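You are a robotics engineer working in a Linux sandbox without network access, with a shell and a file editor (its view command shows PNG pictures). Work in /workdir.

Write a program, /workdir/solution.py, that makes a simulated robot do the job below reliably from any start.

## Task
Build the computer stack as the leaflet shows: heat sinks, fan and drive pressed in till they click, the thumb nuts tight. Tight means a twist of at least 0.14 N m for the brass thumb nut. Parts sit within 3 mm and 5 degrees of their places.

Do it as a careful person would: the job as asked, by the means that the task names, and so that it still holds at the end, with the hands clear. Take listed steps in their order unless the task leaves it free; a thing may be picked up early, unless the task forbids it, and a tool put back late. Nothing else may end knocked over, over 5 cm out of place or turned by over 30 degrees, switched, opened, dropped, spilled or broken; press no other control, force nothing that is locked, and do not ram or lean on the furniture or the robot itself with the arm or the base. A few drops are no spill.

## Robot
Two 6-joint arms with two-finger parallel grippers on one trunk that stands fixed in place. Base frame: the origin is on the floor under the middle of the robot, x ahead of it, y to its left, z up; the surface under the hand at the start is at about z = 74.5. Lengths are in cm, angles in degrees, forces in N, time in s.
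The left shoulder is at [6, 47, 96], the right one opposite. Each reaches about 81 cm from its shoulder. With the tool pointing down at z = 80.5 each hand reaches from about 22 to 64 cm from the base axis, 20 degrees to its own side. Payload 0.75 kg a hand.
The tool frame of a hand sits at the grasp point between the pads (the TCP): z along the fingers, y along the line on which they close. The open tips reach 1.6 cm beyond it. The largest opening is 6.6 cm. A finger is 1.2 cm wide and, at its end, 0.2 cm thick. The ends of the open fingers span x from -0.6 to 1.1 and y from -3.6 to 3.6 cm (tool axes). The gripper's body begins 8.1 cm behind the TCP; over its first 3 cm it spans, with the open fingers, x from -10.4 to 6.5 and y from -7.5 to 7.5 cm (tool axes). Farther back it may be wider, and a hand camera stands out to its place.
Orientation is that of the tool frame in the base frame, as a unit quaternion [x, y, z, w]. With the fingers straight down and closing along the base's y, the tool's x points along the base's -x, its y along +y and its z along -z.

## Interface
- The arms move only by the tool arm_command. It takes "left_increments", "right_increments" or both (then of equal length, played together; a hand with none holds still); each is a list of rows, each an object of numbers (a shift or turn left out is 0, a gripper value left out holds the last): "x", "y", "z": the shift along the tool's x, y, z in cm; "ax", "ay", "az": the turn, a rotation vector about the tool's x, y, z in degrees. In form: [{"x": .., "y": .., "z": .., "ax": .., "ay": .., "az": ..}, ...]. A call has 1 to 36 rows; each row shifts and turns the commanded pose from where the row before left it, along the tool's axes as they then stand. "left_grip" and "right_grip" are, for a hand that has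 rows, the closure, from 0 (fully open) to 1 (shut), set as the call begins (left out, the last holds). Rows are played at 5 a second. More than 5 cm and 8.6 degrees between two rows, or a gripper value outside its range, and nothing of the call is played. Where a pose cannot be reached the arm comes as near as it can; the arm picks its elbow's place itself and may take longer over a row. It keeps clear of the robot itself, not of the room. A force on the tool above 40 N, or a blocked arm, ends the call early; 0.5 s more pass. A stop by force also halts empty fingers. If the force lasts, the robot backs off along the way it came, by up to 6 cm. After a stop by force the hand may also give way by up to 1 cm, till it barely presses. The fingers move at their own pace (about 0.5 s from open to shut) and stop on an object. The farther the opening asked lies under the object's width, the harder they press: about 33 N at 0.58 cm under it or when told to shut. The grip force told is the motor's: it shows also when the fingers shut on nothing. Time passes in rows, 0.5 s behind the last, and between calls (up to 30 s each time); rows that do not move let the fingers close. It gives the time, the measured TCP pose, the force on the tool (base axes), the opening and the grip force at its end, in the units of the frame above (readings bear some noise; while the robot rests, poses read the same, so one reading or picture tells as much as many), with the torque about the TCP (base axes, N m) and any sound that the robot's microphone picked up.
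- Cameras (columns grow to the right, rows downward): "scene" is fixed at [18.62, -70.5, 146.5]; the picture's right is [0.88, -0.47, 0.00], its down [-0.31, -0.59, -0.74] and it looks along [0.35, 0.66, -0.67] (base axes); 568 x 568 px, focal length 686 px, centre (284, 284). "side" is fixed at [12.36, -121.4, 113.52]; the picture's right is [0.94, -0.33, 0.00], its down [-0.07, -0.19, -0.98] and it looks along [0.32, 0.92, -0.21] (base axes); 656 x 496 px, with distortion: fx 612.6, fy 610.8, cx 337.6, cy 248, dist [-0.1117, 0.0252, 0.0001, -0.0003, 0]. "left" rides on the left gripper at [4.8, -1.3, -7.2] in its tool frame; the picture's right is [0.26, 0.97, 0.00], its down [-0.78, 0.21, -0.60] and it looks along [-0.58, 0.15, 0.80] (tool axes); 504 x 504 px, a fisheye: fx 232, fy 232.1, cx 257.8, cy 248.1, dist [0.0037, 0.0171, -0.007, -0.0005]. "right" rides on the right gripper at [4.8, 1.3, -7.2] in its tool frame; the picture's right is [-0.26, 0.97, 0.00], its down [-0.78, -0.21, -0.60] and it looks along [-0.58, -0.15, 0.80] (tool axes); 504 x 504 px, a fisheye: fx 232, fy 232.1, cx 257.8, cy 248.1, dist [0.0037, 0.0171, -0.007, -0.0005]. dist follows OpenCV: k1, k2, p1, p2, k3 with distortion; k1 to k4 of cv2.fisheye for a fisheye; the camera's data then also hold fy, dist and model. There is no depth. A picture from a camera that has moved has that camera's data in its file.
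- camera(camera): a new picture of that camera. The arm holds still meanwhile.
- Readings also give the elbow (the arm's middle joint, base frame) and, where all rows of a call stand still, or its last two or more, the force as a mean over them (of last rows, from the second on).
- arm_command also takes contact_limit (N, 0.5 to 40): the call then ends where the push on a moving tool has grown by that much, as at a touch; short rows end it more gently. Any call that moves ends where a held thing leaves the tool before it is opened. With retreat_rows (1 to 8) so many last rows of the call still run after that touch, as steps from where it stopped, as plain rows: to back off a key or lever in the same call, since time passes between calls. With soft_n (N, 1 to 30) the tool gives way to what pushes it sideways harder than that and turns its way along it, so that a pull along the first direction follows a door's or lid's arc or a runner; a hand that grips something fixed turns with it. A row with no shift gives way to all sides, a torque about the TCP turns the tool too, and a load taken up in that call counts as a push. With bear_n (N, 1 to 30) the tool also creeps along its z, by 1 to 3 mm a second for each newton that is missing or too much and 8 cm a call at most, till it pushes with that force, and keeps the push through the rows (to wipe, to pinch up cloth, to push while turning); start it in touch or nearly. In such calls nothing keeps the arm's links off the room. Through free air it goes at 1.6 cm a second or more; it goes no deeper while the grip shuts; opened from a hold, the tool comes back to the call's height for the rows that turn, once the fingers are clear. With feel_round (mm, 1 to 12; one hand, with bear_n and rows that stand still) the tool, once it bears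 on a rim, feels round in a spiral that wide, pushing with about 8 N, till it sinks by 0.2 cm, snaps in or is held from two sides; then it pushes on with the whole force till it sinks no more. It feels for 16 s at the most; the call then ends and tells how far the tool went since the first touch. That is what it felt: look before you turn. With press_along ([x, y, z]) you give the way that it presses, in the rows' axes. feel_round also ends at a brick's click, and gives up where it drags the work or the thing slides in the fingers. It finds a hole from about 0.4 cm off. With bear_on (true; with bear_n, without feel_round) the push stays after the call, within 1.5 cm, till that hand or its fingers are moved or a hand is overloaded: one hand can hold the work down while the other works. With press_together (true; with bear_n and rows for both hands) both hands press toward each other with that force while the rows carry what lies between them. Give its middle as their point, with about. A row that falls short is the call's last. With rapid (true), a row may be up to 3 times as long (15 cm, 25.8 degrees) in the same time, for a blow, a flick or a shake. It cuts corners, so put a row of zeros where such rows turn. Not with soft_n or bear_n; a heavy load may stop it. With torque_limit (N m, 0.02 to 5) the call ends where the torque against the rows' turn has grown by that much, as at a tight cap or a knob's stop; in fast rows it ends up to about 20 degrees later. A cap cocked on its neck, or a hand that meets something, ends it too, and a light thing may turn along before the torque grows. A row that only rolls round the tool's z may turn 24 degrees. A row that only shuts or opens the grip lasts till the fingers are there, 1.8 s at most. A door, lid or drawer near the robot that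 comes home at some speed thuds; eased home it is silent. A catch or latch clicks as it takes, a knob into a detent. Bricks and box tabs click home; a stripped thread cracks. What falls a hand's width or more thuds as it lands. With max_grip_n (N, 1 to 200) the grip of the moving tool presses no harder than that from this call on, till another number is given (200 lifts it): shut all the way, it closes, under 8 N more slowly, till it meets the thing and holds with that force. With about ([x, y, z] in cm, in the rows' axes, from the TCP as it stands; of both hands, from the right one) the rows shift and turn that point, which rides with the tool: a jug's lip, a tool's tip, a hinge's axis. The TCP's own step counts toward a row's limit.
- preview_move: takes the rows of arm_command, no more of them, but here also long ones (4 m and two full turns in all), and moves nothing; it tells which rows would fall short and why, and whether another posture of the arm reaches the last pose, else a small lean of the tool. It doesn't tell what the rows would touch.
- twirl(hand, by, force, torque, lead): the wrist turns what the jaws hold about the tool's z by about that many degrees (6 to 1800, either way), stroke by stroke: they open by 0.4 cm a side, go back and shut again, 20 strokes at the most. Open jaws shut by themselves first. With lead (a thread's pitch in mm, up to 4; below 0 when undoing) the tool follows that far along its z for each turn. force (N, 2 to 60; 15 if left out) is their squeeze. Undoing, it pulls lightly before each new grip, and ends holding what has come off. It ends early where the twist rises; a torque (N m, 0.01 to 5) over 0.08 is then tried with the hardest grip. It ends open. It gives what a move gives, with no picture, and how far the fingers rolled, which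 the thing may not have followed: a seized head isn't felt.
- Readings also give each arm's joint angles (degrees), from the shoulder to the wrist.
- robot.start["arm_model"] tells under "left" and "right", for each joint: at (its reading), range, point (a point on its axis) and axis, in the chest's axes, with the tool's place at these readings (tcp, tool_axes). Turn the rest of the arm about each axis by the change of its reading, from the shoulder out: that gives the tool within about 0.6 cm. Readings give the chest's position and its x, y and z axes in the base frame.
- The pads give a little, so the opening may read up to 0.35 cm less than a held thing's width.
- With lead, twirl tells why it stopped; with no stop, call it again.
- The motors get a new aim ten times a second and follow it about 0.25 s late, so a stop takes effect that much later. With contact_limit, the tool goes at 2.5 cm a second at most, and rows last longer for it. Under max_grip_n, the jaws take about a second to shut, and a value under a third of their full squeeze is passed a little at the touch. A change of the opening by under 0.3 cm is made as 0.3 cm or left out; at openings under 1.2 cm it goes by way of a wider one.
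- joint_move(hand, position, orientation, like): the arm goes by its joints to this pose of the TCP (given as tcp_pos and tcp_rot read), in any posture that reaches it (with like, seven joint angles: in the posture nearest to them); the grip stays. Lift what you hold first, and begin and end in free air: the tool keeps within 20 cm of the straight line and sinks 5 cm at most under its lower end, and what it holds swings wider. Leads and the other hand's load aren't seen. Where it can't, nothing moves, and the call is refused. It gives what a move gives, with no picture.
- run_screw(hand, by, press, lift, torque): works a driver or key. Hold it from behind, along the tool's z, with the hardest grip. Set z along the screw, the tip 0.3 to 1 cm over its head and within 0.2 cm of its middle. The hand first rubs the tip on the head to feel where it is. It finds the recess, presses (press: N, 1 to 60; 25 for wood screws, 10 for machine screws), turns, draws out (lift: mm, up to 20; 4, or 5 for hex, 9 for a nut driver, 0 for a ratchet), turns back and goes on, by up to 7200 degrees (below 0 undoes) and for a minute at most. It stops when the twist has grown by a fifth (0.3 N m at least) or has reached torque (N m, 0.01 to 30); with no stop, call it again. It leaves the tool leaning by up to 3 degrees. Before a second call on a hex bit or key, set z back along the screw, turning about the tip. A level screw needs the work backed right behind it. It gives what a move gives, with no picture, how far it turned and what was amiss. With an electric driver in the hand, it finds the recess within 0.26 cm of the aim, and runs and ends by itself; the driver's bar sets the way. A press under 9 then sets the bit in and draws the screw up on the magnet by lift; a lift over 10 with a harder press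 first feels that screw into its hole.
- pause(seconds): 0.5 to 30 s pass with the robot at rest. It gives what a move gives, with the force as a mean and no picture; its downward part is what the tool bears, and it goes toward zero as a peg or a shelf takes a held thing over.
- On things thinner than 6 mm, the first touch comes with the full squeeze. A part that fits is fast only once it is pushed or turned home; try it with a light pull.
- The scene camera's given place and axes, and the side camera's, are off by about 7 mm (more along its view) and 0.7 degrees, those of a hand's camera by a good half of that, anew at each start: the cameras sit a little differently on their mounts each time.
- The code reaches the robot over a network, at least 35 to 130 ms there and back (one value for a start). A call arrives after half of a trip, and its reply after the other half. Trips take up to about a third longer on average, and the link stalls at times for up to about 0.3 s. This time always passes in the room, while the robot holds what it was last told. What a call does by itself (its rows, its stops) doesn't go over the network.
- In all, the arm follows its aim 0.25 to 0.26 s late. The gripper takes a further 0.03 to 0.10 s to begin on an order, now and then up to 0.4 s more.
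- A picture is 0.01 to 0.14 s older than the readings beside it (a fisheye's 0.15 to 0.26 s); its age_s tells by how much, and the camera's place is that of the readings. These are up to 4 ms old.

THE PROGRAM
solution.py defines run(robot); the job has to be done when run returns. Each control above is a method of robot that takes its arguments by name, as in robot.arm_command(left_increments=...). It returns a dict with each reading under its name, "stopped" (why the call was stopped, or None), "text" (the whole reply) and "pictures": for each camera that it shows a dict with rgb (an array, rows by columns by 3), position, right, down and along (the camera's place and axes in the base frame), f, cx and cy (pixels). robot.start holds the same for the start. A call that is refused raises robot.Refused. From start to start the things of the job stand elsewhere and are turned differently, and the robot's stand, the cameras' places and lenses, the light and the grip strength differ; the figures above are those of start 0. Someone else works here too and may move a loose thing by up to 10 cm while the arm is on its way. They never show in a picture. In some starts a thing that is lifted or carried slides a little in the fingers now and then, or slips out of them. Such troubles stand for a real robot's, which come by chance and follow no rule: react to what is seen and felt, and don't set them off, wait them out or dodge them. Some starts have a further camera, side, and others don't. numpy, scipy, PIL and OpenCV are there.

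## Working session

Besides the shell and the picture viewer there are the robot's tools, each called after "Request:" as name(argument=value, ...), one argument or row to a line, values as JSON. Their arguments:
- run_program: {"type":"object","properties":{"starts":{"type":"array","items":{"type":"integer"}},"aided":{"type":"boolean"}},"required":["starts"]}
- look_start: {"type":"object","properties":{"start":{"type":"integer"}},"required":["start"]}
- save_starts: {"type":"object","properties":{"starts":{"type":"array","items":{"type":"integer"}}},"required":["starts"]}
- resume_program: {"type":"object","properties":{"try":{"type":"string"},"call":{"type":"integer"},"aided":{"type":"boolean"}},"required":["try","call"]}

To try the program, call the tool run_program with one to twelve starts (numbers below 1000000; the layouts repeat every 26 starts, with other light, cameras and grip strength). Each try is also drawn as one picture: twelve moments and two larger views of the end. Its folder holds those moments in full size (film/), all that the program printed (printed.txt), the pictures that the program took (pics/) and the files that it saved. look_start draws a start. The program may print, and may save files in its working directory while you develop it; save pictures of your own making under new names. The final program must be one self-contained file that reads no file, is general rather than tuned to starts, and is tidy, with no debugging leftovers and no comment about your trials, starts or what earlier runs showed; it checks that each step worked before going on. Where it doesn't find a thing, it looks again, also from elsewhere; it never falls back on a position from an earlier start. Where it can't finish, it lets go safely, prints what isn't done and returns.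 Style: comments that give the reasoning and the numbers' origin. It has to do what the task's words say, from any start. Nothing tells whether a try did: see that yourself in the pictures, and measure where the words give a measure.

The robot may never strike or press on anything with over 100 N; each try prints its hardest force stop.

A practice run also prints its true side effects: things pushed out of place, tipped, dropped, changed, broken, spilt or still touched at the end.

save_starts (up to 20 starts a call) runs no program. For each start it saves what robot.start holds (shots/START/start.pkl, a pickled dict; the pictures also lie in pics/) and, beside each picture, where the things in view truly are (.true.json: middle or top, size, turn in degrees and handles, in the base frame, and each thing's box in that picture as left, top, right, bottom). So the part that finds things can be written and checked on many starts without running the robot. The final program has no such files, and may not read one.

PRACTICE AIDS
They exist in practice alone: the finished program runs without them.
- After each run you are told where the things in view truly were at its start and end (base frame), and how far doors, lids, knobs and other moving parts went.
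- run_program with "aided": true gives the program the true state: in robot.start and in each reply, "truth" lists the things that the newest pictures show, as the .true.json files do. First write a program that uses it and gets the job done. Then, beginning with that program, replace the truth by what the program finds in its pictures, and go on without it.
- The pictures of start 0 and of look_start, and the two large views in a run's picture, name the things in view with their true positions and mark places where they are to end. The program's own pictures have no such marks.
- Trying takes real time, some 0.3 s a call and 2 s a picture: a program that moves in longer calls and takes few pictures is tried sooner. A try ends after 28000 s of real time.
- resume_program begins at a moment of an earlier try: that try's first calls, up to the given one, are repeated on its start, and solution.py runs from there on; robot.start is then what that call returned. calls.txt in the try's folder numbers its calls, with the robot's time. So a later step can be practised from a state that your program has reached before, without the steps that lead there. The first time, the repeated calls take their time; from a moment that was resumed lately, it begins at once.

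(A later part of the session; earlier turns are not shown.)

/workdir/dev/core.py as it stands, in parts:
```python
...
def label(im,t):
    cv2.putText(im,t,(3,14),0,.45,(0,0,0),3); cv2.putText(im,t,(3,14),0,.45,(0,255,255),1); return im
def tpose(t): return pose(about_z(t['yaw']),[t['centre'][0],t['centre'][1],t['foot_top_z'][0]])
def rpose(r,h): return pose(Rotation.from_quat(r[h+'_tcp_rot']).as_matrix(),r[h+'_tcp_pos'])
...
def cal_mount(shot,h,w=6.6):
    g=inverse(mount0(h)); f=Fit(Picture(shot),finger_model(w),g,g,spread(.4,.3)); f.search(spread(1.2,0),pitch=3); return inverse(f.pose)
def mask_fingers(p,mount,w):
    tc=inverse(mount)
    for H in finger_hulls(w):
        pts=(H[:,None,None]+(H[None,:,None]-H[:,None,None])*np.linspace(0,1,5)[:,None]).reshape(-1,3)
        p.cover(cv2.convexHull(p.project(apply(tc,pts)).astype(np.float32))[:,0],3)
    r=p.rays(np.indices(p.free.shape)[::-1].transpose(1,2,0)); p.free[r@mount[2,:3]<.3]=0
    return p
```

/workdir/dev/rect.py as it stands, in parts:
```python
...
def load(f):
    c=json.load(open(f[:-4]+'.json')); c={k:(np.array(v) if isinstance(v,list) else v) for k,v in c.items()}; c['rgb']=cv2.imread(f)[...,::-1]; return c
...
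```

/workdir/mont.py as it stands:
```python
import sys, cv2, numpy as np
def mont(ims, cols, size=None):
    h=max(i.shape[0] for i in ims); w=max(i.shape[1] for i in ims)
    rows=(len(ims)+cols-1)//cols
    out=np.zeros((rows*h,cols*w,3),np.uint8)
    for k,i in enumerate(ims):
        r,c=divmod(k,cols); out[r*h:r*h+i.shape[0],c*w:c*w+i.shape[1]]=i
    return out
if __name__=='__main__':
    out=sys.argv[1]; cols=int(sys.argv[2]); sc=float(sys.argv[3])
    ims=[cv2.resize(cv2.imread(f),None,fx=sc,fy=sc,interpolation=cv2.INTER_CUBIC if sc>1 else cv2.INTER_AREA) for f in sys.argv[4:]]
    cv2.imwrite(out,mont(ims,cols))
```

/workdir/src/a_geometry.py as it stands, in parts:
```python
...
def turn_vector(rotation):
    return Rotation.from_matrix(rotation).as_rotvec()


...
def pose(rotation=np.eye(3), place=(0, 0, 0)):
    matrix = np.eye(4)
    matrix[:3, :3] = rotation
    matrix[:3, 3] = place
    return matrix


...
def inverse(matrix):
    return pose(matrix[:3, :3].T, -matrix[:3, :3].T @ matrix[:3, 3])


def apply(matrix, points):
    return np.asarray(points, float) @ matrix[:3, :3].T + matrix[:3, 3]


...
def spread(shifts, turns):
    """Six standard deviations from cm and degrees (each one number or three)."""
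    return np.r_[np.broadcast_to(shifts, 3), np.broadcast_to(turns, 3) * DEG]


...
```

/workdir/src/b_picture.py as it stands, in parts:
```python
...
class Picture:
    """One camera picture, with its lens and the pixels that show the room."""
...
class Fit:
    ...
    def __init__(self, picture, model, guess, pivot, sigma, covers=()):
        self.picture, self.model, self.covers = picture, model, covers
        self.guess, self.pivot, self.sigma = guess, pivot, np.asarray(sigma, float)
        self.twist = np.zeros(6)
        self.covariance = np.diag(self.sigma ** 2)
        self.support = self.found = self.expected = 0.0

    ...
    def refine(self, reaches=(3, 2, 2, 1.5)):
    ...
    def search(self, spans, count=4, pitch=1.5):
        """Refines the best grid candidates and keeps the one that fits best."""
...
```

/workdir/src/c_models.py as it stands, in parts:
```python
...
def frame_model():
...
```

```bash
cd /workdir; cat > dev/an9.py <<'EOF'
exec(open('/workdir/dev/core.py').read())
FM=frame_model()
out={}
for S in (10,15,23):
    log=pickle.load(open(f'/workdir/runs/009_start{S}/log.pkl','rb'))
    st=log[0][2]; h='left'
    mount=cal_mount(st['pictures'][h],h)
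    T=[t for t in st['truth'] if t['name']=='stack frame'][0]; F=tpose(T)
    print(S,'mount',mount[:3,3],'frame',F[:3,3],T['yaw'])
    last=st; res=[]; ims=[]; E=np.eye(4)
    for name,kw,r,cmd in log[1:]:
        if name!='camera': last=r; continue
        p=mask_fingers(Picture(r['pictures'][h]),mount,6.6)
        tool=rpose(last,h)
        cam=tool@E@mount
        g=inverse(cam)@F
        piv=inverse(cam)@pose(np.eye(3),(F[:3,3]+[0,0,2]))
        f=Fit(p,FM,g,piv,spread([1.5,1.5,1],[3,3,4]))
        f.search(spread([2.5,2.5,0],[0,0,7]),count=8,pitch=3)
        f.refine((4,3,2,2,1.5))
        true_tool=F@inverse(f.pose)@inverse(mount)
        e=inverse(tool)@true_tool
        if f.support>.5: E=e
        res.append(dict(q=last[h+'_joint angles'],tool=tool,true=true_tool,sup=f.support,exp=f.expected,cmd=cmd[h],cov=f.covariance))
        print(len(res),'sup %.2f n %3d'%(f.support,f.expected),'q',np.array(last[h+'_joint angles'])[[0,1,3,4,5,6]],'dp(base)',true_tool[:3,3]-tool[:3,3],'drot(base)',turn_vector(true_tool[:3,:3]@tool[:3,:3].T)/DEG)
    out[S]=dict(res=res,model=st['arm_model'],mount=mount)
pickle.dump(out,open('/workdir/v/an9.pkl','wb'))
EOF
time python dev/an9.py
```

```text
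10 mount [ 4.41 -0.84 -7.05] frame [47.1 28.7 74.5] -91.0
1 sup 0.84 n 429 q [21.7 14.9 97.9 -0.1 67.6 21.8] dp(base) [-0.04  0.09  0.23] drot(base) [-1.51  0.02  4.4 ]
2 sup 0.79 n 455 q [ 25.4   3.4 124.3 -13.2  25.    3.6] dp(base) [-0.04  0.28  0.05] drot(base) [-3.2   0.75  4.21]
3 sup 0.91 n 255 q [ 21.   12.8 105.1 -12.6  34.8  56.6] dp(base) [-0.05  0.25  0.  ] drot(base) [-3.16  0.24  4.01]
4 sup 0.80 n 472 q [ 20.3  12.8 116.2  11.5  23.  -17.2] dp(base) [0.05 0.29 0.15] drot(base) [-3.02  1.11  4.26]
5 sup 0.87 n 473 q [ 26.7  27.8  83.2   0.1  69.9 -26.5] dp(base) [-0.    0.02  0.12] drot(base) [-1.5   0.61  4.52]
6 sup 0.81 n 414 q [31.8 18.7 99.8 -0.1 63.6 -5.9] dp(base) [0.   0.08 0.14] drot(base) [-1.48  0.43  4.63]
7 sup 0.76 n 426 q [ 39.3  22.5 101.1 -29.3  36.2  46.5] dp(base) [-0.08  0.33 -0.01] drot(base) [-2.97  0.92  4.16]
8 sup 0.88 n 475 q [ 15.9  11.8 106.   29.4  45.5 -10. ] dp(base) [0.12 0.2  0.22] drot(base) [-2.4   1.59  4.11]
9 sup 0.87 n 458 q [ 22.5  13.5 101.    0.3  51.7 -10.8] dp(base) [-0.01  0.11  0.11] drot(base) [-2.45  0.71  4.37]
10 sup 0.90 n 452 q [19.1 30.4 83.5  8.9 54.7 33.6] dp(base) [0.07 0.1  0.15] drot(base) [-1.85  0.91  4.33]
11 sup 0.82 n 462 q [ 24.6  14.9 111.8   0.2  40.3  56.7] dp(base) [-0.01  0.18  0.11] drot(base) [-1.95  0.51  4.65]
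12 sup 0.81 n 457 q [ 16.5  11.4 117.3  33.7  32.7 -16.6] dp(base) [0.17 0.27 0.18] drot(base) [-2.34  1.57  4.31]
13 sup 0.89 n 421 q [  4.4  20.   92.1  32.1  61.6 -18.2] dp(base) [0.2  0.1  0.26] drot(base) [-1.95  1.73  4.06]
14 sup 0.89 n 344 q [ 25.2  12.5 104.  -18.1  39.  -13.1] dp(base) [-0.05  0.23  0.02] drot(base) [-3.52  0.73  3.92]
15 sup 0.89 n 406 q [17.8 35.2 71.9 -0.3 73.6 44.6] dp(base) [0.04 0.04 0.1 ] drot(base) [-1.4   0.24  4.29]
16 sup 0.84 n 246 q [ 27.8  23.3  96.7 -24.2  38.   71.8] dp(base) [-0.01  0.22 -0.03] drot(base) [-2.91  0.38  4.08]
17 sup 0.92 n 469 q [ 27.1  31.5  77.3  -0.2  72.1 -42.3] dp(base) [-0.02  0.04  0.12] drot(base) [-1.58  0.66  4.51]
18 sup 0.91 n 462 q [ 20.6  25.1  84.   15.   68.7 -34.8] dp(base) [0.08 0.04 0.21] drot(base) [-1.48  1.32  4.35]
19 sup 0.90 n 448 q [19.2 26.6 84.4  0.2 69.7 12.8] dp(base) [0.02 0.05 0.11] drot(base) [-1.67  0.32  4.42]
20 sup 0.79 n 289 q [ 17.2  14.9 106.    0.2  60.8  -9.9] dp(base) [-0.05  0.04  0.  ] drot(base) [-1.58 -0.12  4.63]
21 sup 0.85 n 472 q [ 25.1  16.3  93.4  -0.1  70.9 -24.8] dp(base) [-0.05  0.03  0.08] drot(base) [-1.58  0.4   4.39]
22 sup 0.88 n 463 q [ 30.9  22.4  81.8   0.   76.6 -44.9] dp(base) [-0.09  0.06  0.1 ] drot(base) [-1.66  0.6   4.32]
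23 sup 0.85 n 448 q [24.8 22.5 87.   0.  72.  41.7] dp(base) [-0.04  0.05  0.1 ] drot(base) [-1.32  0.22  4.41]
24 sup 0.72 n 470 q [  8.5  10.5 119.8  39.   37.  -55.4] dp(base) [0.2  0.23 0.17] drot(base) [-2.27  1.76  4.47]
25 sup 0.90 n 460 q [ 23.   28.   84.9   0.   67.9 -11.1] dp(base) [-0.01  0.03  0.08] drot(base) [-1.54  0.41  4.46]
26 sup 0.78 n 410 q [ 33.8  15.1 113.4 -32.8  31.7 112. ] dp(base) [-0.06  0.36 -0.07] drot(base) [-2.94  0.41  4.4 ]
27 sup 0.82 n 468 q [18.5 34.2 71.8  0.2 75.  73.4] dp(base) [-0.09  0.08 -0.07] drot(base) [-1.26  0.17  4.3 ]
28 sup 0.75 n 239 q [ 21.8  20.2 107.5   5.4  24.2   9.1] dp(base) [ 0.07  0.44 -0.24] drot(base) [-3.05  1.55  3.98]
29 sup 0.57 n 464 q [ 21.6  13.3 110.2   7.5  44.1 -19.3] dp(base) [ 1.1  -0.23 -1.2 ] drot(base) [-1.32  1.62  4.08]
30 sup 0.56 n 466 q [24.4 32.8 81.3  0.  66.4 -1.7] dp(base) [ 1.01  0.52 -3.13] drot(base) [-0.04  4.32  2.85]
31 sup 0.37 n 468 q [24.7 33.7 80.1  0.1 67.1 -5.1] dp(base) [ 0.6   1.53 -6.59] drot(base) [-0.5   5.55 -0.3 ]
32 sup 0.37 n 448 q [24.9 33.  83.3  0.  65.8 -3.5] dp(base) [ 0.66  1.66 -6.77] drot(base) [-8.97  1.12 -0.13]
33 sup 0.39 n 470 q [25.8 34.5 78.2  0.  68.3 -6.4] dp(base) [ 0.62  2.15 -6.85] drot(base) [-0.37  7.58  0.29]
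34 sup 0.37 n 468 q [24.5 34.5 79.5 -0.1 67.8 -7.3] dp(base) [ 0.44  1.39 -6.21] drot(base) [-0.82  3.25  0.24]
35 sup 0.39 n 436 q [23.3 34.5 80.5 -0.1 66.4 -6.7] dp(base) [ 0.21  0.74 -6.03] drot(base) [-0.02  3.09 -0.06]
36 sup 0.35 n 460 q [24.8 33.7 83.   0.  65.3 -2.9] dp(base) [ 0.22  0.76 -6.86] drot(base) [ 1.64 -0.09 -0.27]
37 sup 0.38 n 446 q [24.8 33.  83.   0.  66.2 -5.9] dp(base) [ 0.6   1.42 -6.74] drot(base) [-7.19  0.55  0.16]
38 sup 0.37 n 473 q [24.8 33.  81.9  0.  66.7 -7. ] dp(base) [ 0.91  1.4  -6.24] drot(base) [-0.99  3.14  0.16]
39 sup 0.36 n 473 q [24.8 33.  81.9  0.  66.6 -5.5] dp(base) [ 0.88  1.43 -6.29] drot(base) [-0.48  3.3  -0.11]
40 sup 0.37 n 473 q [24.6 32.9 82.2  0.  66.4 -5.7] dp(base) [ 0.9   1.31 -6.2 ] drot(base) [-0.36  3.45 -0.01]
41 sup 0.37 n 470 q [25.  32.9 82.3  0.  66.  -4.2] dp(base) [ 0.95  1.53 -6.34] drot(base) [-0.06  5.41 -0.14]
42 sup 0.36 n 471 q [25.2 32.9 82.4 -0.1 66.3 -4.1] dp(base) [ 0.8   1.58 -6.07] drot(base) [-0.47 -0.53 -0.14]
43 sup 0.36 n 471 q [25.8 32.9 81.1 -0.1 67.  -3.8] dp(base) [ 1.03  1.93 -6.71] drot(base) [ 0.26  6.07 -0.13]
44 sup 0.38 n 438 q [24.5 32.9 83.5  0.1 65.6 -7.3] dp(base) [ 0.53  1.12 -6.46] drot(base) [-5.12 -2.19  0.16]
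45 sup 0.37 n 468 q [24.5 32.9 81.7  0.1 66.8 -8.1] dp(base) [ 0.95  1.24 -6.42] drot(base) [-0.43  5.23  0.31]
46 sup 0.34 n 468 q [24.5 34.6 79.7  0.1 66.7 -5. ] dp(base) [ 0.19  0.97 -6.37] drot(base) [ 0.13  4.96 -0.06]
47 sup 0.34 n 472 q [24.5 34.  81.5  0.  66.5 -5.7] dp(base) [ 0.66  0.84 -5.97] drot(base) [-0.49  3.7  -0.01]
48 sup 0.37 n 468 q [24.8 34.  80.2  0.  67.8 -5.8] dp(base) [ 0.76  1.47 -6.36] drot(base) [-0.35  4.75  0.17]
49 sup 0.32 n 472 q [24.8 33.2 81.9  0.  67.  -5.9] dp(base) [ 0.82  0.51 -6.21] drot(base) [-0.35  3.38  0.17]
50 sup 0.33 n 473 q [24.6 33.2 82.8  0.  65.5 -7.2] dp(base) [ 0.55  0.33 -5.82] drot(base) [-0.91 -0.05  0.11]
51 sup 0.38 n 468 q [25.1 33.2 80.8  0.  67.3 -5.2] dp(base) [ 0.87  1.59 -6.63] drot(base) [-0.11  5.48  0.02]
52 sup 0.38 n 470 q [25.1 33.6 80.2  0.  67.3 -5. ] dp(base) [ 0.79  1.58 -6.78] drot(base) [0.72 7.76 0.17]
53 sup 0.39 n 423 q [23.5 31.5 85.9  0.1 64.9 -7.7] dp(base) [ 0.88  0.37 -6.76] drot(base) [-4.14  0.1   0.05]
15 mount [ 5.33 -1.32 -8.04] frame [50.9 26.3 74.5] 103.0
1 sup 0.86 n 392 q [22.8 22.9 85.7  0.  72.3 23.1] dp(base) [-0.16 -0.09  0.33] drot(base) [-3.35 -0.04  4.77]
2 sup 0.77 n 457 q [ 26.1  11.2 114.  -12.3  27.9   3.3] dp(base) [-0.02  0.32  0.23] drot(base) [-4.31  0.41  4.9 ]
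3 sup 0.76 n 470 q [ 21.5  18.8 106.    8.7  26.7 -12.9] dp(base) [0.15 0.54 0.37] drot(base) [-3.94  0.41  5.25]
4 sup 0.85 n 472 q [ 27.3  36.7  67.9  -0.1  76.2 -26. ] dp(base) [-0.05 -0.08  0.15] drot(base) [-3.42  0.28  4.63]
5 sup 0.80 n 397 q [31.9 26.1 87.9 -0.1 68.2 -6.3] dp(base) [ 0.   -0.17  0.13] drot(base) [-3.11  0.48  4.98]
6 sup 0.73 n 455 q [ 38.6  29.7  89.2 -25.5  39.9  41.4] dp(base) [-0.1   0.3  -0.01] drot(base) [-4.14  0.95  4.5 ]
7 sup 0.85 n 454 q [17.6 19.9 94.7 27.3 47.9 -5.8] dp(base) [0.33 0.41 0.54] drot(base) [-3.7   0.66  5.15]
8 sup 0.86 n 443 q [23.3 21.5 89.   0.4 55.6 -9.6] dp(base) [-0.02  0.09  0.24] drot(base) [-3.91  0.28  4.75]
9 sup 0.82 n 447 q [ 25.4  21.3 101.1  -0.3  44.5  57.9] dp(base) [0.04 0.12 0.26] drot(base) [-3.37  0.19  5.46]
10 sup 0.79 n 469 q [ 18.   18.5 106.8  30.5  35.3 -11.4] dp(base) [0.42 0.51 0.48] drot(base) [-3.22  0.65  5.67]
11 sup 0.87 n 412 q [ 25.9  18.9  93.3 -17.6  42.5 -13.6] dp(base) [-0.16  0.29  0.1 ] drot(base) [-4.62  0.2   4.27]
12 sup 0.89 n 471 q [ 27.5  41.2  60.6  -0.2  79.3 -41.9] dp(base) [-0.06 -0.05  0.13] drot(base) [-3.37  0.25  4.47]
13 sup 0.87 n 445 q [ 21.7  34.6  68.8  14.1  74.7 -31.9] dp(base) [0.13 0.08 0.39] drot(base) [-3.48  0.56  4.65]
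14 sup 0.87 n 445 q [20.3 35.9 68.7  0.1 76.6 14.3] dp(base) [-0.06  0.01  0.13] drot(base) [-3.48 -0.28  4.27]
15 sup 0.81 n 332 q [18.8 22.3 94.6 -0.1 65.3 -7.8] dp(base) [-0.07 -0.09  0.07] drot(base) [-3.2  -0.36  5.19]
16 sup 0.84 n 441 q [ 25.7  25.1  79.6  -0.1  76.5 -23.9] dp(base) [-0.08 -0.15  0.1 ] drot(base) [-3.32  0.24  4.57]
17 sup 0.88 n 469 q [ 31.1  32.5  65.4  -0.1  83.4 -44.7] dp(base) [-0.12 -0.12  0.11] drot(base) [-3.42  0.47  4.23]
18 sup 0.87 n 452 q [25.4 31.9 72.4  0.1 78.5 42.1] dp(base) [-0.09 -0.07  0.13] drot(base) [-3.25 -0.15  4.5 ]
19 sup 0.70 n 461 q [ 10.9  17.2 109.9  35.6  39.2 -49. ] dp(base) [0.44 0.52 0.5 ] drot(base) [-3.11  0.4   5.69]
20 sup 0.88 n 442 q [ 23.8  36.6  70.3   0.1  74.2 -10.5] dp(base) [-0.05 -0.03  0.14] drot(base) [-3.44  0.08  4.71]
21 sup 0.80 n 425 q [ 33.3  22.2 102.4 -28.7  35.2 107.1] dp(base) [-0.16  0.27  0.  ] drot(base) [-3.92  0.69  4.72]
22 sup 0.85 n 398 q [22.7 25.9 96.6  4.5 28.6 11. ] dp(base) [0.15 0.54 0.38] drot(base) [-4.06  0.33  5.13]
23 sup 0.79 n 455 q [ 22.8  20.5  99.4   6.9  47.6 -17.3] dp(base) [0.16 0.12 0.28] drot(base) [-3.58  0.21  5.38]
24 sup 0.82 n 316 q [  0.6   5.  115.4  17.6  34.3  29.7] dp(base) [0.05 0.56 0.33] drot(base) [-3.92 -0.77  5.36]
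25 sup 0.84 n 371 q [27.1 26.9 88.8  0.  65.3 12.3] dp(base) [-0.03 -0.13  0.1 ] drot(base) [-3.17  0.06  5.11]
26 sup 0.63 n 439 q [ 44.7   9.9 119.  -37.3  38.3  26.4] dp(base) [-0.21  0.15 -0.08] drot(base) [-4.01  1.29  4.88]
27 sup 0.85 n 360 q [16.9 21.7 86.3  0.1 73.  -6.7] dp(base) [-0.01 -0.1  -0.09] drot(base) [-3.5  -0.54  4.69]
28 sup 0.82 n 466 q [25.8 34.2 75.   0.  72.   9.9] dp(base) [ 0.12 -0.06 -0.35] drot(base) [-3.03  0.32  4.48]
29 sup 0.72 n 436 q [22.7 43.4 59.5  0.1 78.3 75.3] dp(base) [-0.25  0.57 -1.45] drot(base) [-3.96  0.54  5.12]
30 sup 0.48 n 470 q [25.4 41.8 65.8  0.1 73.5 -4.9] dp(base) [ 0.72  0.06 -3.18] drot(base) [-0.18  3.45  3.43]
31 sup 0.51 n 470 q [25.4 41.8 65.5  0.1 74.1 -5. ] dp(base) [ 0.61  0.13 -3.16] drot(base) [-0.97  2.8   3.05]
32 sup 0.25 n 466 q [25.4 42.6 63.6  0.1 75.  -5.5] dp(base) [ 0.41  1.42 -8.17] drot(base) [ 2.19  5.09 -0.97]
33 sup 0.24 n 462 q [26.  42.6 64.2  0.1 75.  -5.9] dp(base) [ 0.66  1.66 -8.18] drot(base) [ 2.68  4.41 -0.49]
34 sup 0.23 n 455 q [25.5 42.  66.4  0.1 74.  -5.6] dp(base) [ 0.9   1.43 -7.84] drot(base) [ 2.46  4.06 -0.47]
35 sup 0.22 n 454 q [25.5 40.8 68.8  0.1 72.8 -6.4] dp(base) [ 1.22  1.3  -7.86] drot(base) [ 1.76  3.79 -0.47]
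36 sup 0.24 n 452 q [25.5 43.1 63.7  0.1 74.4 -5. ] dp(base) [ 0.41  1.71 -8.09] drot(base) [ 2.18  5.04 -1.12]
37 sup 0.23 n 433 q [25.4 43.1 66.   0.1 72.9 -2.7] dp(base) [ 0.58  1.68 -7.55] drot(base) [ 3.63  3.65 -0.27]
38 sup 0.23 n 456 q [26.1 43.1 65.   0.  74.6 -4.2] dp(base) [ 0.75  1.85 -7.93] drot(base) [ 3.63  2.99 -0.26]
39 sup 0.23 n 450 q [25.4 43.  64.3  0.1 74.9 -4.6] dp(base) [ 0.56  1.57 -7.9 ] drot(base) [ 2.04  5.33 -0.92]
40 sup 0.22 n 441 q [25.4 42.5 66.6  0.  73.4 -6.1] dp(base) [ 0.85  1.42 -7.71] drot(base) [3.99 2.78 0.25]
41 sup 0.23 n 444 q [25.2 42.5 65.7  0.  73.8 -6.3] dp(base) [ 0.65  1.38 -7.8 ] drot(base) [ 1.9   4.07 -0.8 ]
42 sup 0.25 n 465 q [25.8 43.4 62.9  0.  74.9 -4.5] dp(base) [ 0.33  1.76 -8.04] drot(base) [ 2.66  5.24 -0.94]
43 sup 0.22 n 438 q [25.6 42.1 66.6  0.2 73.7 -3.6] dp(base) [ 0.96  1.76 -7.95] drot(base) [ 1.28  4.02 -1.  ]
44 sup 0.23 n 457 q [25.6 42.1 66.1  0.2 74.  -7.7] dp(base) [ 0.91  1.47 -7.99] drot(base) [ 2.44  4.22 -0.29]
45 sup 0.24 n 464 q [25.1 45.7 58.4  0.2 77.1 -4.1] dp(base) [-0.37  1.6  -8.15] drot(base) [ 6.06  4.07 -0.58]
46 sup 0.23 n 459 q [26.2 44.1 62.7  0.2 75.9 -2.8] dp(base) [ 0.53  2.09 -8.09] drot(base) [4.84 4.04 0.16]
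47 sup 0.24 n 457 q [25.7 43.  64.8  0.2 74.9 -5.7] dp(base) [ 0.76  1.6  -7.86] drot(base) [ 2.91  4.51 -0.27]
48 sup 0.23 n 446 q [25.2 43.  64.8  0.2 74.5 -7. ] dp(base) [ 0.63  1.38 -7.85] drot(base) [ 2.23  4.75 -0.78]
49 sup 0.23 n 457 q [25.7 42.9 64.8  0.1 74.9 -4.5] dp(base) [ 0.72  1.64 -7.89] drot(base) [ 2.64  4.53 -0.51]
50 sup 0.23 n 442 q [25.2 42.9 64.2  0.1 74.9 -5.9] dp(base) [ 0.56  1.56 -8.15] drot(base) [ 2.03  5.1  -1.  ]
51 sup 0.24 n 420 q [24.2 42.9 65.   0.1 74.2 -6.9] dp(base) [ 0.37  0.9  -7.68] drot(base) [ 3.37  1.86 -0.52]
52 sup 0.23 n 438 q [25.6 42.9 65.2  0.1 73.7 -4.7] dp(base) [ 0.64  1.82 -7.97] drot(base) [ 1.9   4.66 -0.79]
53 sup 0.23 n 417 q [24.6 42.3 66.6  0.2 73.6 -5.2] dp(base) [ 0.7   1.15 -7.76] drot(base) [ 3.39  2.1  -0.31]
23 mount [ 4.2  -1.02 -6.82] frame [40.3 18.9 74.5] 80.0
1 sup 0.83 n 388 q [ 38.8  13.2 100.3   0.   66.8  38.6] dp(base) [0.3  0.02 0.09] drot(base) [ 3.16 -2.48 -3.4 ]
2 sup 0.80 n 462 q [ 42.6   2.5 125.4 -15.6  25.2  23. ] dp(base) [-0.07 -0.66  0.1 ] drot(base) [ 2.79 -2.41 -4.31]
3 sup 0.91 n 335 q [ 34.7   9.  110.5 -11.4  32.7  69.6] dp(base) [-0.06 -0.61  0.07] drot(base) [ 3.57 -2.21 -3.71]
4 sup 0.83 n 466 q [ 35.2  10.4 118.3  11.2  22.5  -1.6] dp(base) [-0.38 -0.66 -0.13] drot(base) [ 2.96 -2.07 -4.41]
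5 sup 0.90 n 471 q [ 41.3  27.8  83.5   0.2  69.9 -11.9] dp(base) [ 0.16 -0.14 -0.03] drot(base) [ 3.24 -2.55 -3.17]
6 sup 0.78 n 425 q [48.4 20.  97.4  0.1 64.5 10.2] dp(base) [ 0.33 -0.16 -0.02] drot(base) [ 2.9  -2.94 -3.58]
7 sup 0.89 n 114 q [ 42.   28.8  79.6  -7.   43.5 -53.8] dp(base) [-0.36 -0.69 -0.07] drot(base) [ 3.54 -2.95 -3.07]
8 sup 0.74 n 343 q [ 52.4  25.4  98.5 -28.3  35.6  59. ] dp(base) [-0.09 -0.86  0.27] drot(base) [ 2.79 -3.   -3.9 ]
9 sup 0.87 n 466 q [ 30.8  11.1 107.3  29.9  45.3   4.5] dp(base) [-0.43 -0.23 -0.53] drot(base) [ 3.41 -2.22 -3.94]
10 sup 0.86 n 465 q [ 37.7  12.1 103.2   0.2  51.    4.6] dp(base) [ 0.06 -0.22 -0.02] drot(base) [ 3.37 -2.41 -3.58]
11 sup 0.80 n 382 q [ 32.5  10.8 118.2  33.9  32.6  -1.1] dp(base) [-0.53 -0.37 -0.4 ] drot(base) [ 2.93 -1.86 -4.46]
12 sup 0.88 n 378 q [ 39.5   9.8 108.6 -18.2  37.4   2.2] dp(base) [ 0.02 -0.65  0.2 ] drot(base) [ 3.19 -2.17 -3.6 ]
13 sup 0.90 n 370 q [31.4 30.8 79.7  0.  70.5 58.1] dp(base) [ 0.13 -0.05  0.01] drot(base) [ 3.62 -2.09 -3.19]
14 sup 0.88 n 306 q [ 40.7  21.1 100.2 -22.9  36.2  84.5] dp(base) [-0.01 -0.82  0.26] drot(base) [ 3.49 -2.34 -3.74]
15 sup 0.86 n 469 q [ 41.1  31.5  77.6   0.2  72.4 -28.4] dp(base) [ 0.16 -0.12 -0.02] drot(base) [ 3.29 -2.56 -2.98]
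16 sup 0.90 n 470 q [ 34.8  24.9  84.4  15.1  68.9 -20.8] dp(base) [-0.06 -0.03 -0.36] drot(base) [ 3.53 -2.37 -3.12]
17 sup 0.89 n 464 q [33.9 23.8 88.4  0.4 67.9 27.7] dp(base) [ 0.17 -0.05  0.01] drot(base) [ 3.46 -2.2  -3.43]
18 sup 0.82 n 284 q [ 34.8  11.5 110.4   0.1  60.    8.4] dp(base) [ 0.28 -0.01 -0.03] drot(base) [ 3.18 -2.07 -4.04]
19 sup 0.84 n 464 q [41.3 15.3 94.7  0.  71.  -8.2] dp(base) [ 0.29 -0.06 -0.  ] drot(base) [ 3.31 -2.7  -3.  ]
20 sup 0.87 n 444 q [ 45.8  24.4  78.9   0.1  77.9 -30. ] dp(base) [ 0.28 -0.06 -0.04] drot(base) [ 2.92 -2.91 -2.58]
21 sup 0.85 n 443 q [40.3 21.8 88.3  0.  71.9 56.8] dp(base) [ 0.3  -0.07  0.02] drot(base) [ 3.56 -2.49 -3.08]
22 sup 0.74 n 429 q [ 25.    7.6 123.7  39.3  35.5 -39.5] dp(base) [-0.58 -0.35 -0.42] drot(base) [ 2.94 -1.53 -4.58]
23 sup 0.87 n 416 q [37.6 26.2 88.2  0.  66.8  3.8] dp(base) [ 0.15 -0.12  0.01] drot(base) [ 3.12 -2.35 -3.48]
24 sup 0.80 n 391 q [ 48.9  14.8 113.7 -32.1  31.9 126.8] dp(base) [ 0.03 -0.9   0.26] drot(base) [ 3.03 -2.79 -3.99]
25 sup 0.83 n 265 q [34.4 37.8 66.2  4.5 63.3 42.4] dp(base) [-0.02 -0.28 -0.18] drot(base) [ 3.74 -2.11 -2.82]
26 sup 0.82 n 416 q [32.7 31.8 78.4  0.  71.9 87.5] dp(base) [ 0.12 -0.07 -0.02] drot(base) [ 3.93 -2.19 -3.1 ]
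27 sup 0.85 n 221 q [ 34.9  34.2  72.7  -4.8  60.7 -17.9] dp(base) [-0.12 -0.42 -0.03] drot(base) [ 3.91 -2.17 -2.9 ]
28 sup 0.82 n 367 q [ 35.2  18.4 110.    7.1  24.2  21.5] dp(base) [-0.29 -0.61 -0.43] drot(base) [ 3.07 -1.92 -4.48]
29 sup 0.69 n 454 q [ 38.7  12.2 111.5   6.5  44.1  -1.3] dp(base) [ 0.46 -0.56 -1.55] drot(base) [ 3.51 -3.6  -3.76]
30 sup 0.46 n 451 q [38.8 32.2 82.4  0.1 66.5 12.8] dp(base) [ 0.56  0.58 -3.18] drot(base) [ 1.28 -3.33 -4.06]
31 sup 0.46 n 446 q [39.  33.  81.7  0.1 66.8  9.4] dp(base) [ 0.54  0.2  -3.22] drot(base) [ 3.74 -3.45 -2.8 ]
32 sup 0.46 n 427 q [39.2 32.3 84.6  0.1 65.6 10.8] dp(base) [ 0.67  0.11 -3.09] drot(base) [ 3.4  -4.33 -3.16]
33 sup 0.45 n 458 q [39.6 33.5 80.   0.1 67.9  7.4] dp(base) [ 0.64  0.59 -3.12] drot(base) [ 1.64 -2.45 -3.23]
34 sup 0.45 n 433 q [38.5 33.4 81.5  0.1 67.4  6.8] dp(base) [ 0.46  0.03 -3.18] drot(base) [ 3.89 -3.69 -2.72]
35 sup 0.54 n 417 q [37.6 33.4 82.9  0.  65.9  7.8] dp(base) [ 0.55  0.14 -2.46] drot(base) [ 3.66 -1.12 -3.22]
36 sup 0.41 n 470 q [39.4 32.9 84.1  0.  65.3 11.8] dp(base) [ 0.99  0.25 -5.66] drot(base) [ 4.48  2.28 -2.77]
37 sup 0.44 n 443 q [39.4 32.2 84.2  0.2 66.4  8.6] dp(base) [ 1.33  0.75 -5.98] drot(base) [ 3.86  3.36 -2.23]
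38 sup 0.44 n 457 q [39.4 32.2 83.4  0.2 66.6  7.7] dp(base) [ 1.07  0.9  -6.05] drot(base) [ 3.86  0.66 -1.88]
39 sup 0.44 n 454 q [39.4 32.2 83.6  0.1 65.9  9.3] dp(base) [ 1.01  0.95 -5.98] drot(base) [ 4.22  0.42 -2.13]
40 sup 0.44 n 436 q [39.  32.2 84.3  0.1 65.6  9. ] dp(base) [ 0.94  0.66 -5.8 ] drot(base) [ 4.12  0.69 -2.19]
41 sup 0.43 n 453 q [39.3 32.2 84.3  0.1 65.5 10.1] dp(base) [ 1.09  0.88 -5.83] drot(base) [ 4.24  0.8  -2.33]
42 sup 0.41 n 471 q [39.6 32.1 84.3  0.1 66.3 10.4] dp(base) [ 1.33  0.16 -5.95] drot(base) [ 4.51  3.14 -2.38]
43 sup 0.44 n 471 q [39.9 32.1 82.2  0.1 67.2 10.4] dp(base) [ 1.13  0.54 -6.41] drot(base) [ 4.81  1.96 -2.14]
44 sup 0.40 n 472 q [39.4 31.7 85.7  0.1 65.1  7.8] dp(base) [ 1.31 -0.07 -5.79] drot(base) [ 3.8   2.93 -2.13]
45 sup 0.43 n 472 q [39.2 31.7 83.4 -0.1 66.5  7. ] dp(base) [ 0.94  0.02 -6.23] drot(base) [ 3.59  0.77 -1.77]
46 sup 0.42 n 470 q [38.7 33.7 81.2 -0.1 66.8  9.3] dp(base) [ 0.3   0.17 -5.84] drot(base) [ 4.01 -1.16 -2.21]
47 sup 0.41 n 470 q [38.9 32.7 83.7 -0.1 65.9  9.3] dp(base) [ 0.85 -0.   -5.8 ] drot(base) [ 3.88  1.55 -2.32]
48 sup 0.45 n 441 q [39.  32.6 82.2  0.2 67.4  8.6] dp(base) [ 0.84  0.89 -6.06] drot(base) [ 3.75 -0.33 -2.13]
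49 sup 0.42 n 471 q [39.2 32.1 83.7  0.  66.5  8.9] dp(base) [ 1.1   0.11 -6.05] drot(base) [ 4.03  2.29 -2.25]
50 sup 0.44 n 439 q [39.2 32.1 85.2  0.1 64.3  7.8] dp(base) [ 1.15  0.68 -5.75] drot(base) [ 4.02  2.74 -2.18]
51 sup 0.45 n 448 q [39.6 32.1 82.2  0.1 67.1  9.4] dp(base) [ 0.95  1.38 -6.27] drot(base) [ 3.86 -0.35 -2.08]
52 sup 0.43 n 472 q [39.2 32.7 81.9  0.1 67.   9.4] dp(base) [ 0.75  0.32 -6.24] drot(base) [ 4.21  1.14 -2.29]
53 sup 0.44 n 374 q [38.6 30.1 88.3  0.1 64.   7.8] dp(base) [ 1.36  0.9  -5.65] drot(base) [ 3.39 -0.65 -2.18]
real	2m44.034s
user	3m26.853s
sys	0m10.824s
```

```bash
cd /workdir; ls runs/009_start10/pics | head -70 | tr '\n' ' '; python - <<'EOF'
exec(open('/workdir/dev/core.py').read())
log=pickle.load(open('/workdir/runs/009_start10/log.pkl','rb'))
pics=[(r['pictures']['left'],i) for i,(n,kw,r,c) in enumerate(log) if n=='camera']
ims=[]
for k in (26,27,28,29,30,40):
    p,i=pics[k]; print(k,log[i-1][2]['time'],log[i-1][2]['left_tcp_pos'],p['position'],p.get('age_s'),log[i-1][2]['stopped'],[ (t['centre'],t['yaw']) for t in log[i][2]['truth'] if t['name']=='stack frame'])
    ims.append(label(np.ascontiguousarray(p['rgb'][...,::-1]),str(k+1)))
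cv2.imwrite('/workdir/v/a.png',np.vstack([np.hstack(ims[:3]),np.hstack(ims[3:])]))
EOF
```

```text
000_left.json 000_left.png 000_right.json 000_right.png 000_scene.json 000_scene.png 000_side.json 000_side.png 003_left.json 003_left.png 006_left.json 006_left.png 008_left.json 008_left.png 011_left.json 011_left.png 013_left.json 013_left.png 015_left.json 015_left.png 018_left.json 018_left.png 020_left.json 020_left.png 022_left.json 022_left.png 025_left.json 025_left.png 027_left.json 027_left.png 029_left.json 029_left.png 032_left.json 032_left.png 034_left.json 034_left.png 037_left.json 037_left.png 039_left.json 039_left.png 042_left.json 042_left.png 044_left.json 044_left.png 046_left.json 046_left.png 049_left.json 049_left.png 051_left.json 051_left.png 053_left.json 053_left.png 056_left.json 056_left.png 058_left.json 058_left.png 060_left.json 060_left.png 063_left.json 063_left.png 065_left.json 065_left.png 068_left.json 068_left.png 070_left.json 070_left.png 073_left.json 073_left.png 076_left.json 076_left.png 26 65.1 [53.7, 31.01, 89.25] [52.13 26.32 96.5 ] 0.204 None [([47.1, 28.7, 78.2], -91.0)]
27 68.1 [51.32, 28.06, 86.18] [43.81 28.82 90.57] 0.212 None [([47.1, 28.7, 78.2], -91.0)]
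28 70.0 [44.48, 29.83, 87.9] [38.72 32.79 93.85] 0.225 None [([47.1, 28.7, 78.2], -91.0)]
29 72.8 [50.15, 26.96, 85.83] [45.36 27.94 93.11] 0.195 None [([47.1, 28.7, 78.2], -91.0)]
30 74.0 [50.24, 26.61, 85.54] [45.58 27.88 92.88] 0.207 None [([47.1, 28.7, 78.2], -91.0)]
40 85.7 [49.56, 26.67, 85.18] [44.89 27.84 92.53] 0.206 None [([47.1, 28.7, 78.2], -91.0)]
```

View /workdir/v/a.png

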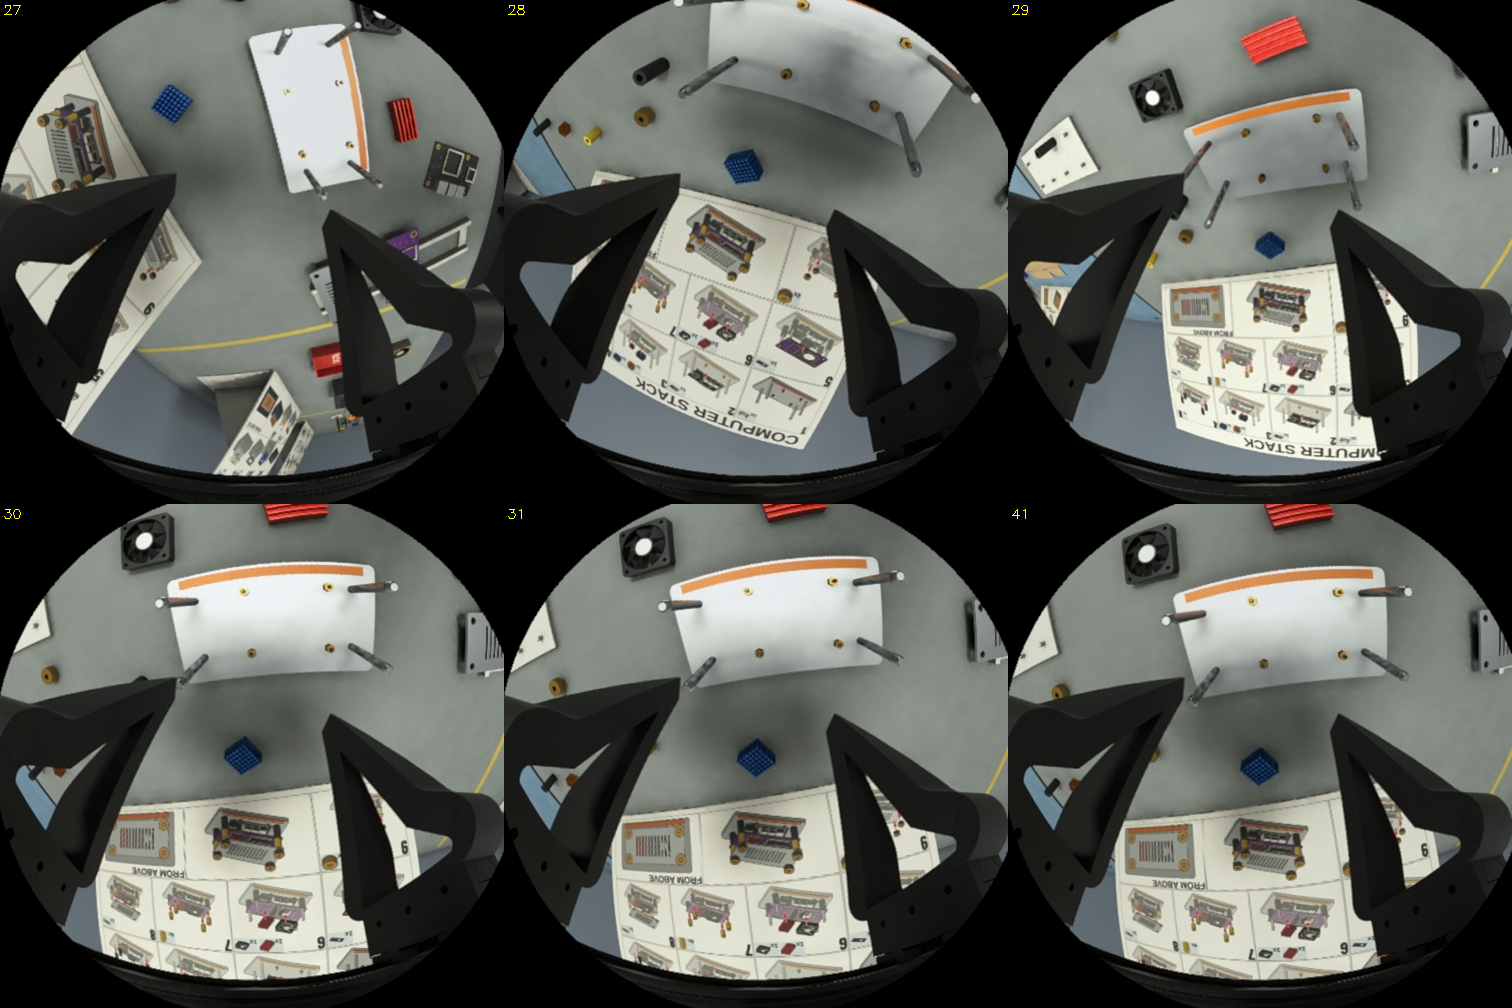

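```bash
cd /workdir; python - <<'EOF'
import re
s=open('src/a_geometry.py').read()
s=s.replace('''def apply(matrix, points):''','''def squared_up(matrix):
    """The same pose with the rounding errors taken out of its rotation."""
    return pose(Rotation.from_matrix(matrix[:3, :3]).as_matrix(), matrix[:3, 3])


def apply(matrix, points):''')
open('src/a_geometry.py','w').write(s)
s=open('src/b_picture.py').read()
s=s.replace('''        self.guess, self.pivot, self.sigma = guess, pivot, np.asarray(sigma, float)
''','''        self.guess, self.pivot = squared_up(guess), squared_up(pivot)
        self.sigma = np.asarray(sigma, float)
''')
open('src/b_picture.py','w').write(s)
s=open('dev/an9.py').read()
s=s.replace("f.search(spread([2.5,2.5,0],[0,0,7]),count=8,pitch=3)","f.search(spread([2.5,2.5,0],[0,0,7]) if not res else spread([1,1,0],[0,0,2]),count=8 if not res else 2,pitch=3)")
s=s.replace("        print(len(res)","        if len(res)>28 and S==10: print(len(res)")
open('dev/an9.py','w').write(s)
EOF
export OMP_NUM_THREADS=1; time python dev/an9.py
```

```text
10 mount [ 4.41 -0.84 -7.05] frame [47.1 28.7 74.5] -91.0
29 sup 0.82 n 463 q [ 21.6  13.3 110.2   7.5  44.1 -19.3] dp(base) [0.05 0.13 0.15] drot(base) [-2.21  0.75  4.59]
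30 sup 0.89 n 463 q [24.4 32.8 81.3  0.  66.4 -1.7] dp(base) [0.01 0.03 0.14] drot(base) [-1.56  0.49  4.52]
31 sup 0.88 n 471 q [24.7 33.7 80.1  0.1 67.1 -5.1] dp(base) [0.02 0.03 0.16] drot(base) [-1.52  0.43  4.45]
32 sup 0.88 n 472 q [24.9 33.  83.3  0.  65.8 -3.5] dp(base) [0.01 0.04 0.14] drot(base) [-1.46  0.4   4.54]
33 sup 0.89 n 471 q [25.8 34.5 78.2  0.  68.3 -6.4] dp(base) [-0.01  0.02  0.14] drot(base) [-1.49  0.46  4.45]
34 sup 0.89 n 462 q [24.5 34.5 79.5 -0.1 67.8 -7.3] dp(base) [-0.01  0.03  0.14] drot(base) [-1.49  0.46  4.53]
35 sup 0.91 n 445 q [23.3 34.5 80.5 -0.1 66.4 -6.7] dp(base) [0.02 0.05 0.14] drot(base) [-1.49  0.37  4.48]
36 sup 0.89 n 459 q [24.8 33.7 83.   0.  65.3 -2.9] dp(base) [0.02 0.01 0.11] drot(base) [-1.32  0.39  4.55]
37 sup 0.88 n 469 q [24.8 33.  83.   0.  66.2 -5.9] dp(base) [-0.01  0.03  0.13] drot(base) [-1.36  0.42  4.62]
38 sup 0.88 n 471 q [24.8 33.  81.9  0.  66.7 -7. ] dp(base) [0.02 0.05 0.14] drot(base) [-1.58  0.41  4.5 ]
39 sup 0.88 n 472 q [24.8 33.  81.9  0.  66.6 -5.5] dp(base) [0.01 0.04 0.14] drot(base) [-1.43  0.41  4.45]
40 sup 0.89 n 467 q [24.6 32.9 82.2  0.  66.4 -5.7] dp(base) [0.   0.04 0.16] drot(base) [-1.44  0.36  4.5 ]
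41 sup 0.89 n 473 q [25.  32.9 82.3  0.  66.  -4.2] dp(base) [-0.02  0.03  0.15] drot(base) [-1.43  0.46  4.49]
42 sup 0.88 n 474 q [25.2 32.9 82.4 -0.1 66.3 -4.1] dp(base) [0.02 0.03 0.14] drot(base) [-1.45  0.37  4.57]
43 sup 0.88 n 473 q [25.8 32.9 81.1 -0.1 67.  -3.8] dp(base) [-0.01  0.03  0.14] drot(base) [-1.48  0.48  4.39]
44 sup 0.88 n 465 q [24.5 32.9 83.5  0.1 65.6 -7.3] dp(base) [ 0.07 -0.    0.24] drot(base) [-1.42  0.38  4.6 ]
45 sup 0.89 n 468 q [24.5 32.9 81.7  0.1 66.8 -8.1] dp(base) [-0.    0.03  0.14] drot(base) [-1.35  0.37  4.54]
46 sup 0.90 n 460 q [24.5 34.6 79.7  0.1 66.7 -5. ] dp(base) [-0.02  0.04  0.14] drot(base) [-1.55  0.42  4.57]
47 sup 0.90 n 456 q [24.5 34.  81.5  0.  66.5 -5.7] dp(base) [ 0.02 -0.    0.15] drot(base) [-1.39  0.42  4.51]
48 sup 0.90 n 468 q [24.8 34.  80.2  0.  67.8 -5.8] dp(base) [0.03 0.03 0.14] drot(base) [-1.44  0.46  4.55]
49 sup 0.88 n 472 q [24.8 33.2 81.9  0.  67.  -5.9] dp(base) [0.01 0.04 0.14] drot(base) [-1.47  0.31  4.56]
50 sup 0.90 n 466 q [24.6 33.2 82.8  0.  65.5 -7.2] dp(base) [0.02 0.03 0.15] drot(base) [-1.42  0.41  4.51]
51 sup 0.87 n 472 q [25.1 33.2 80.8  0.  67.3 -5.2] dp(base) [-0.02  0.01  0.13] drot(base) [-1.43  0.36  4.43]
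52 sup 0.89 n 472 q [25.1 33.6 80.2  0.  67.3 -5. ] dp(base) [0.   0.   0.15] drot(base) [-1.37  0.52  4.53]
53 sup 0.90 n 444 q [23.5 31.5 85.9  0.1 64.9 -7.7] dp(base) [0.01 0.03 0.14] drot(base) [-1.46  0.36  4.63]
15 mount [ 5.33 -1.32 -8.04] frame [50.9 26.3 74.5] 103.0
23 mount [ 4.2  -1.02 -6.82] frame [40.3 18.9 74.5] 80.0
real	0m41.480s
user	0m39.456s
sys	0m1.503s
```

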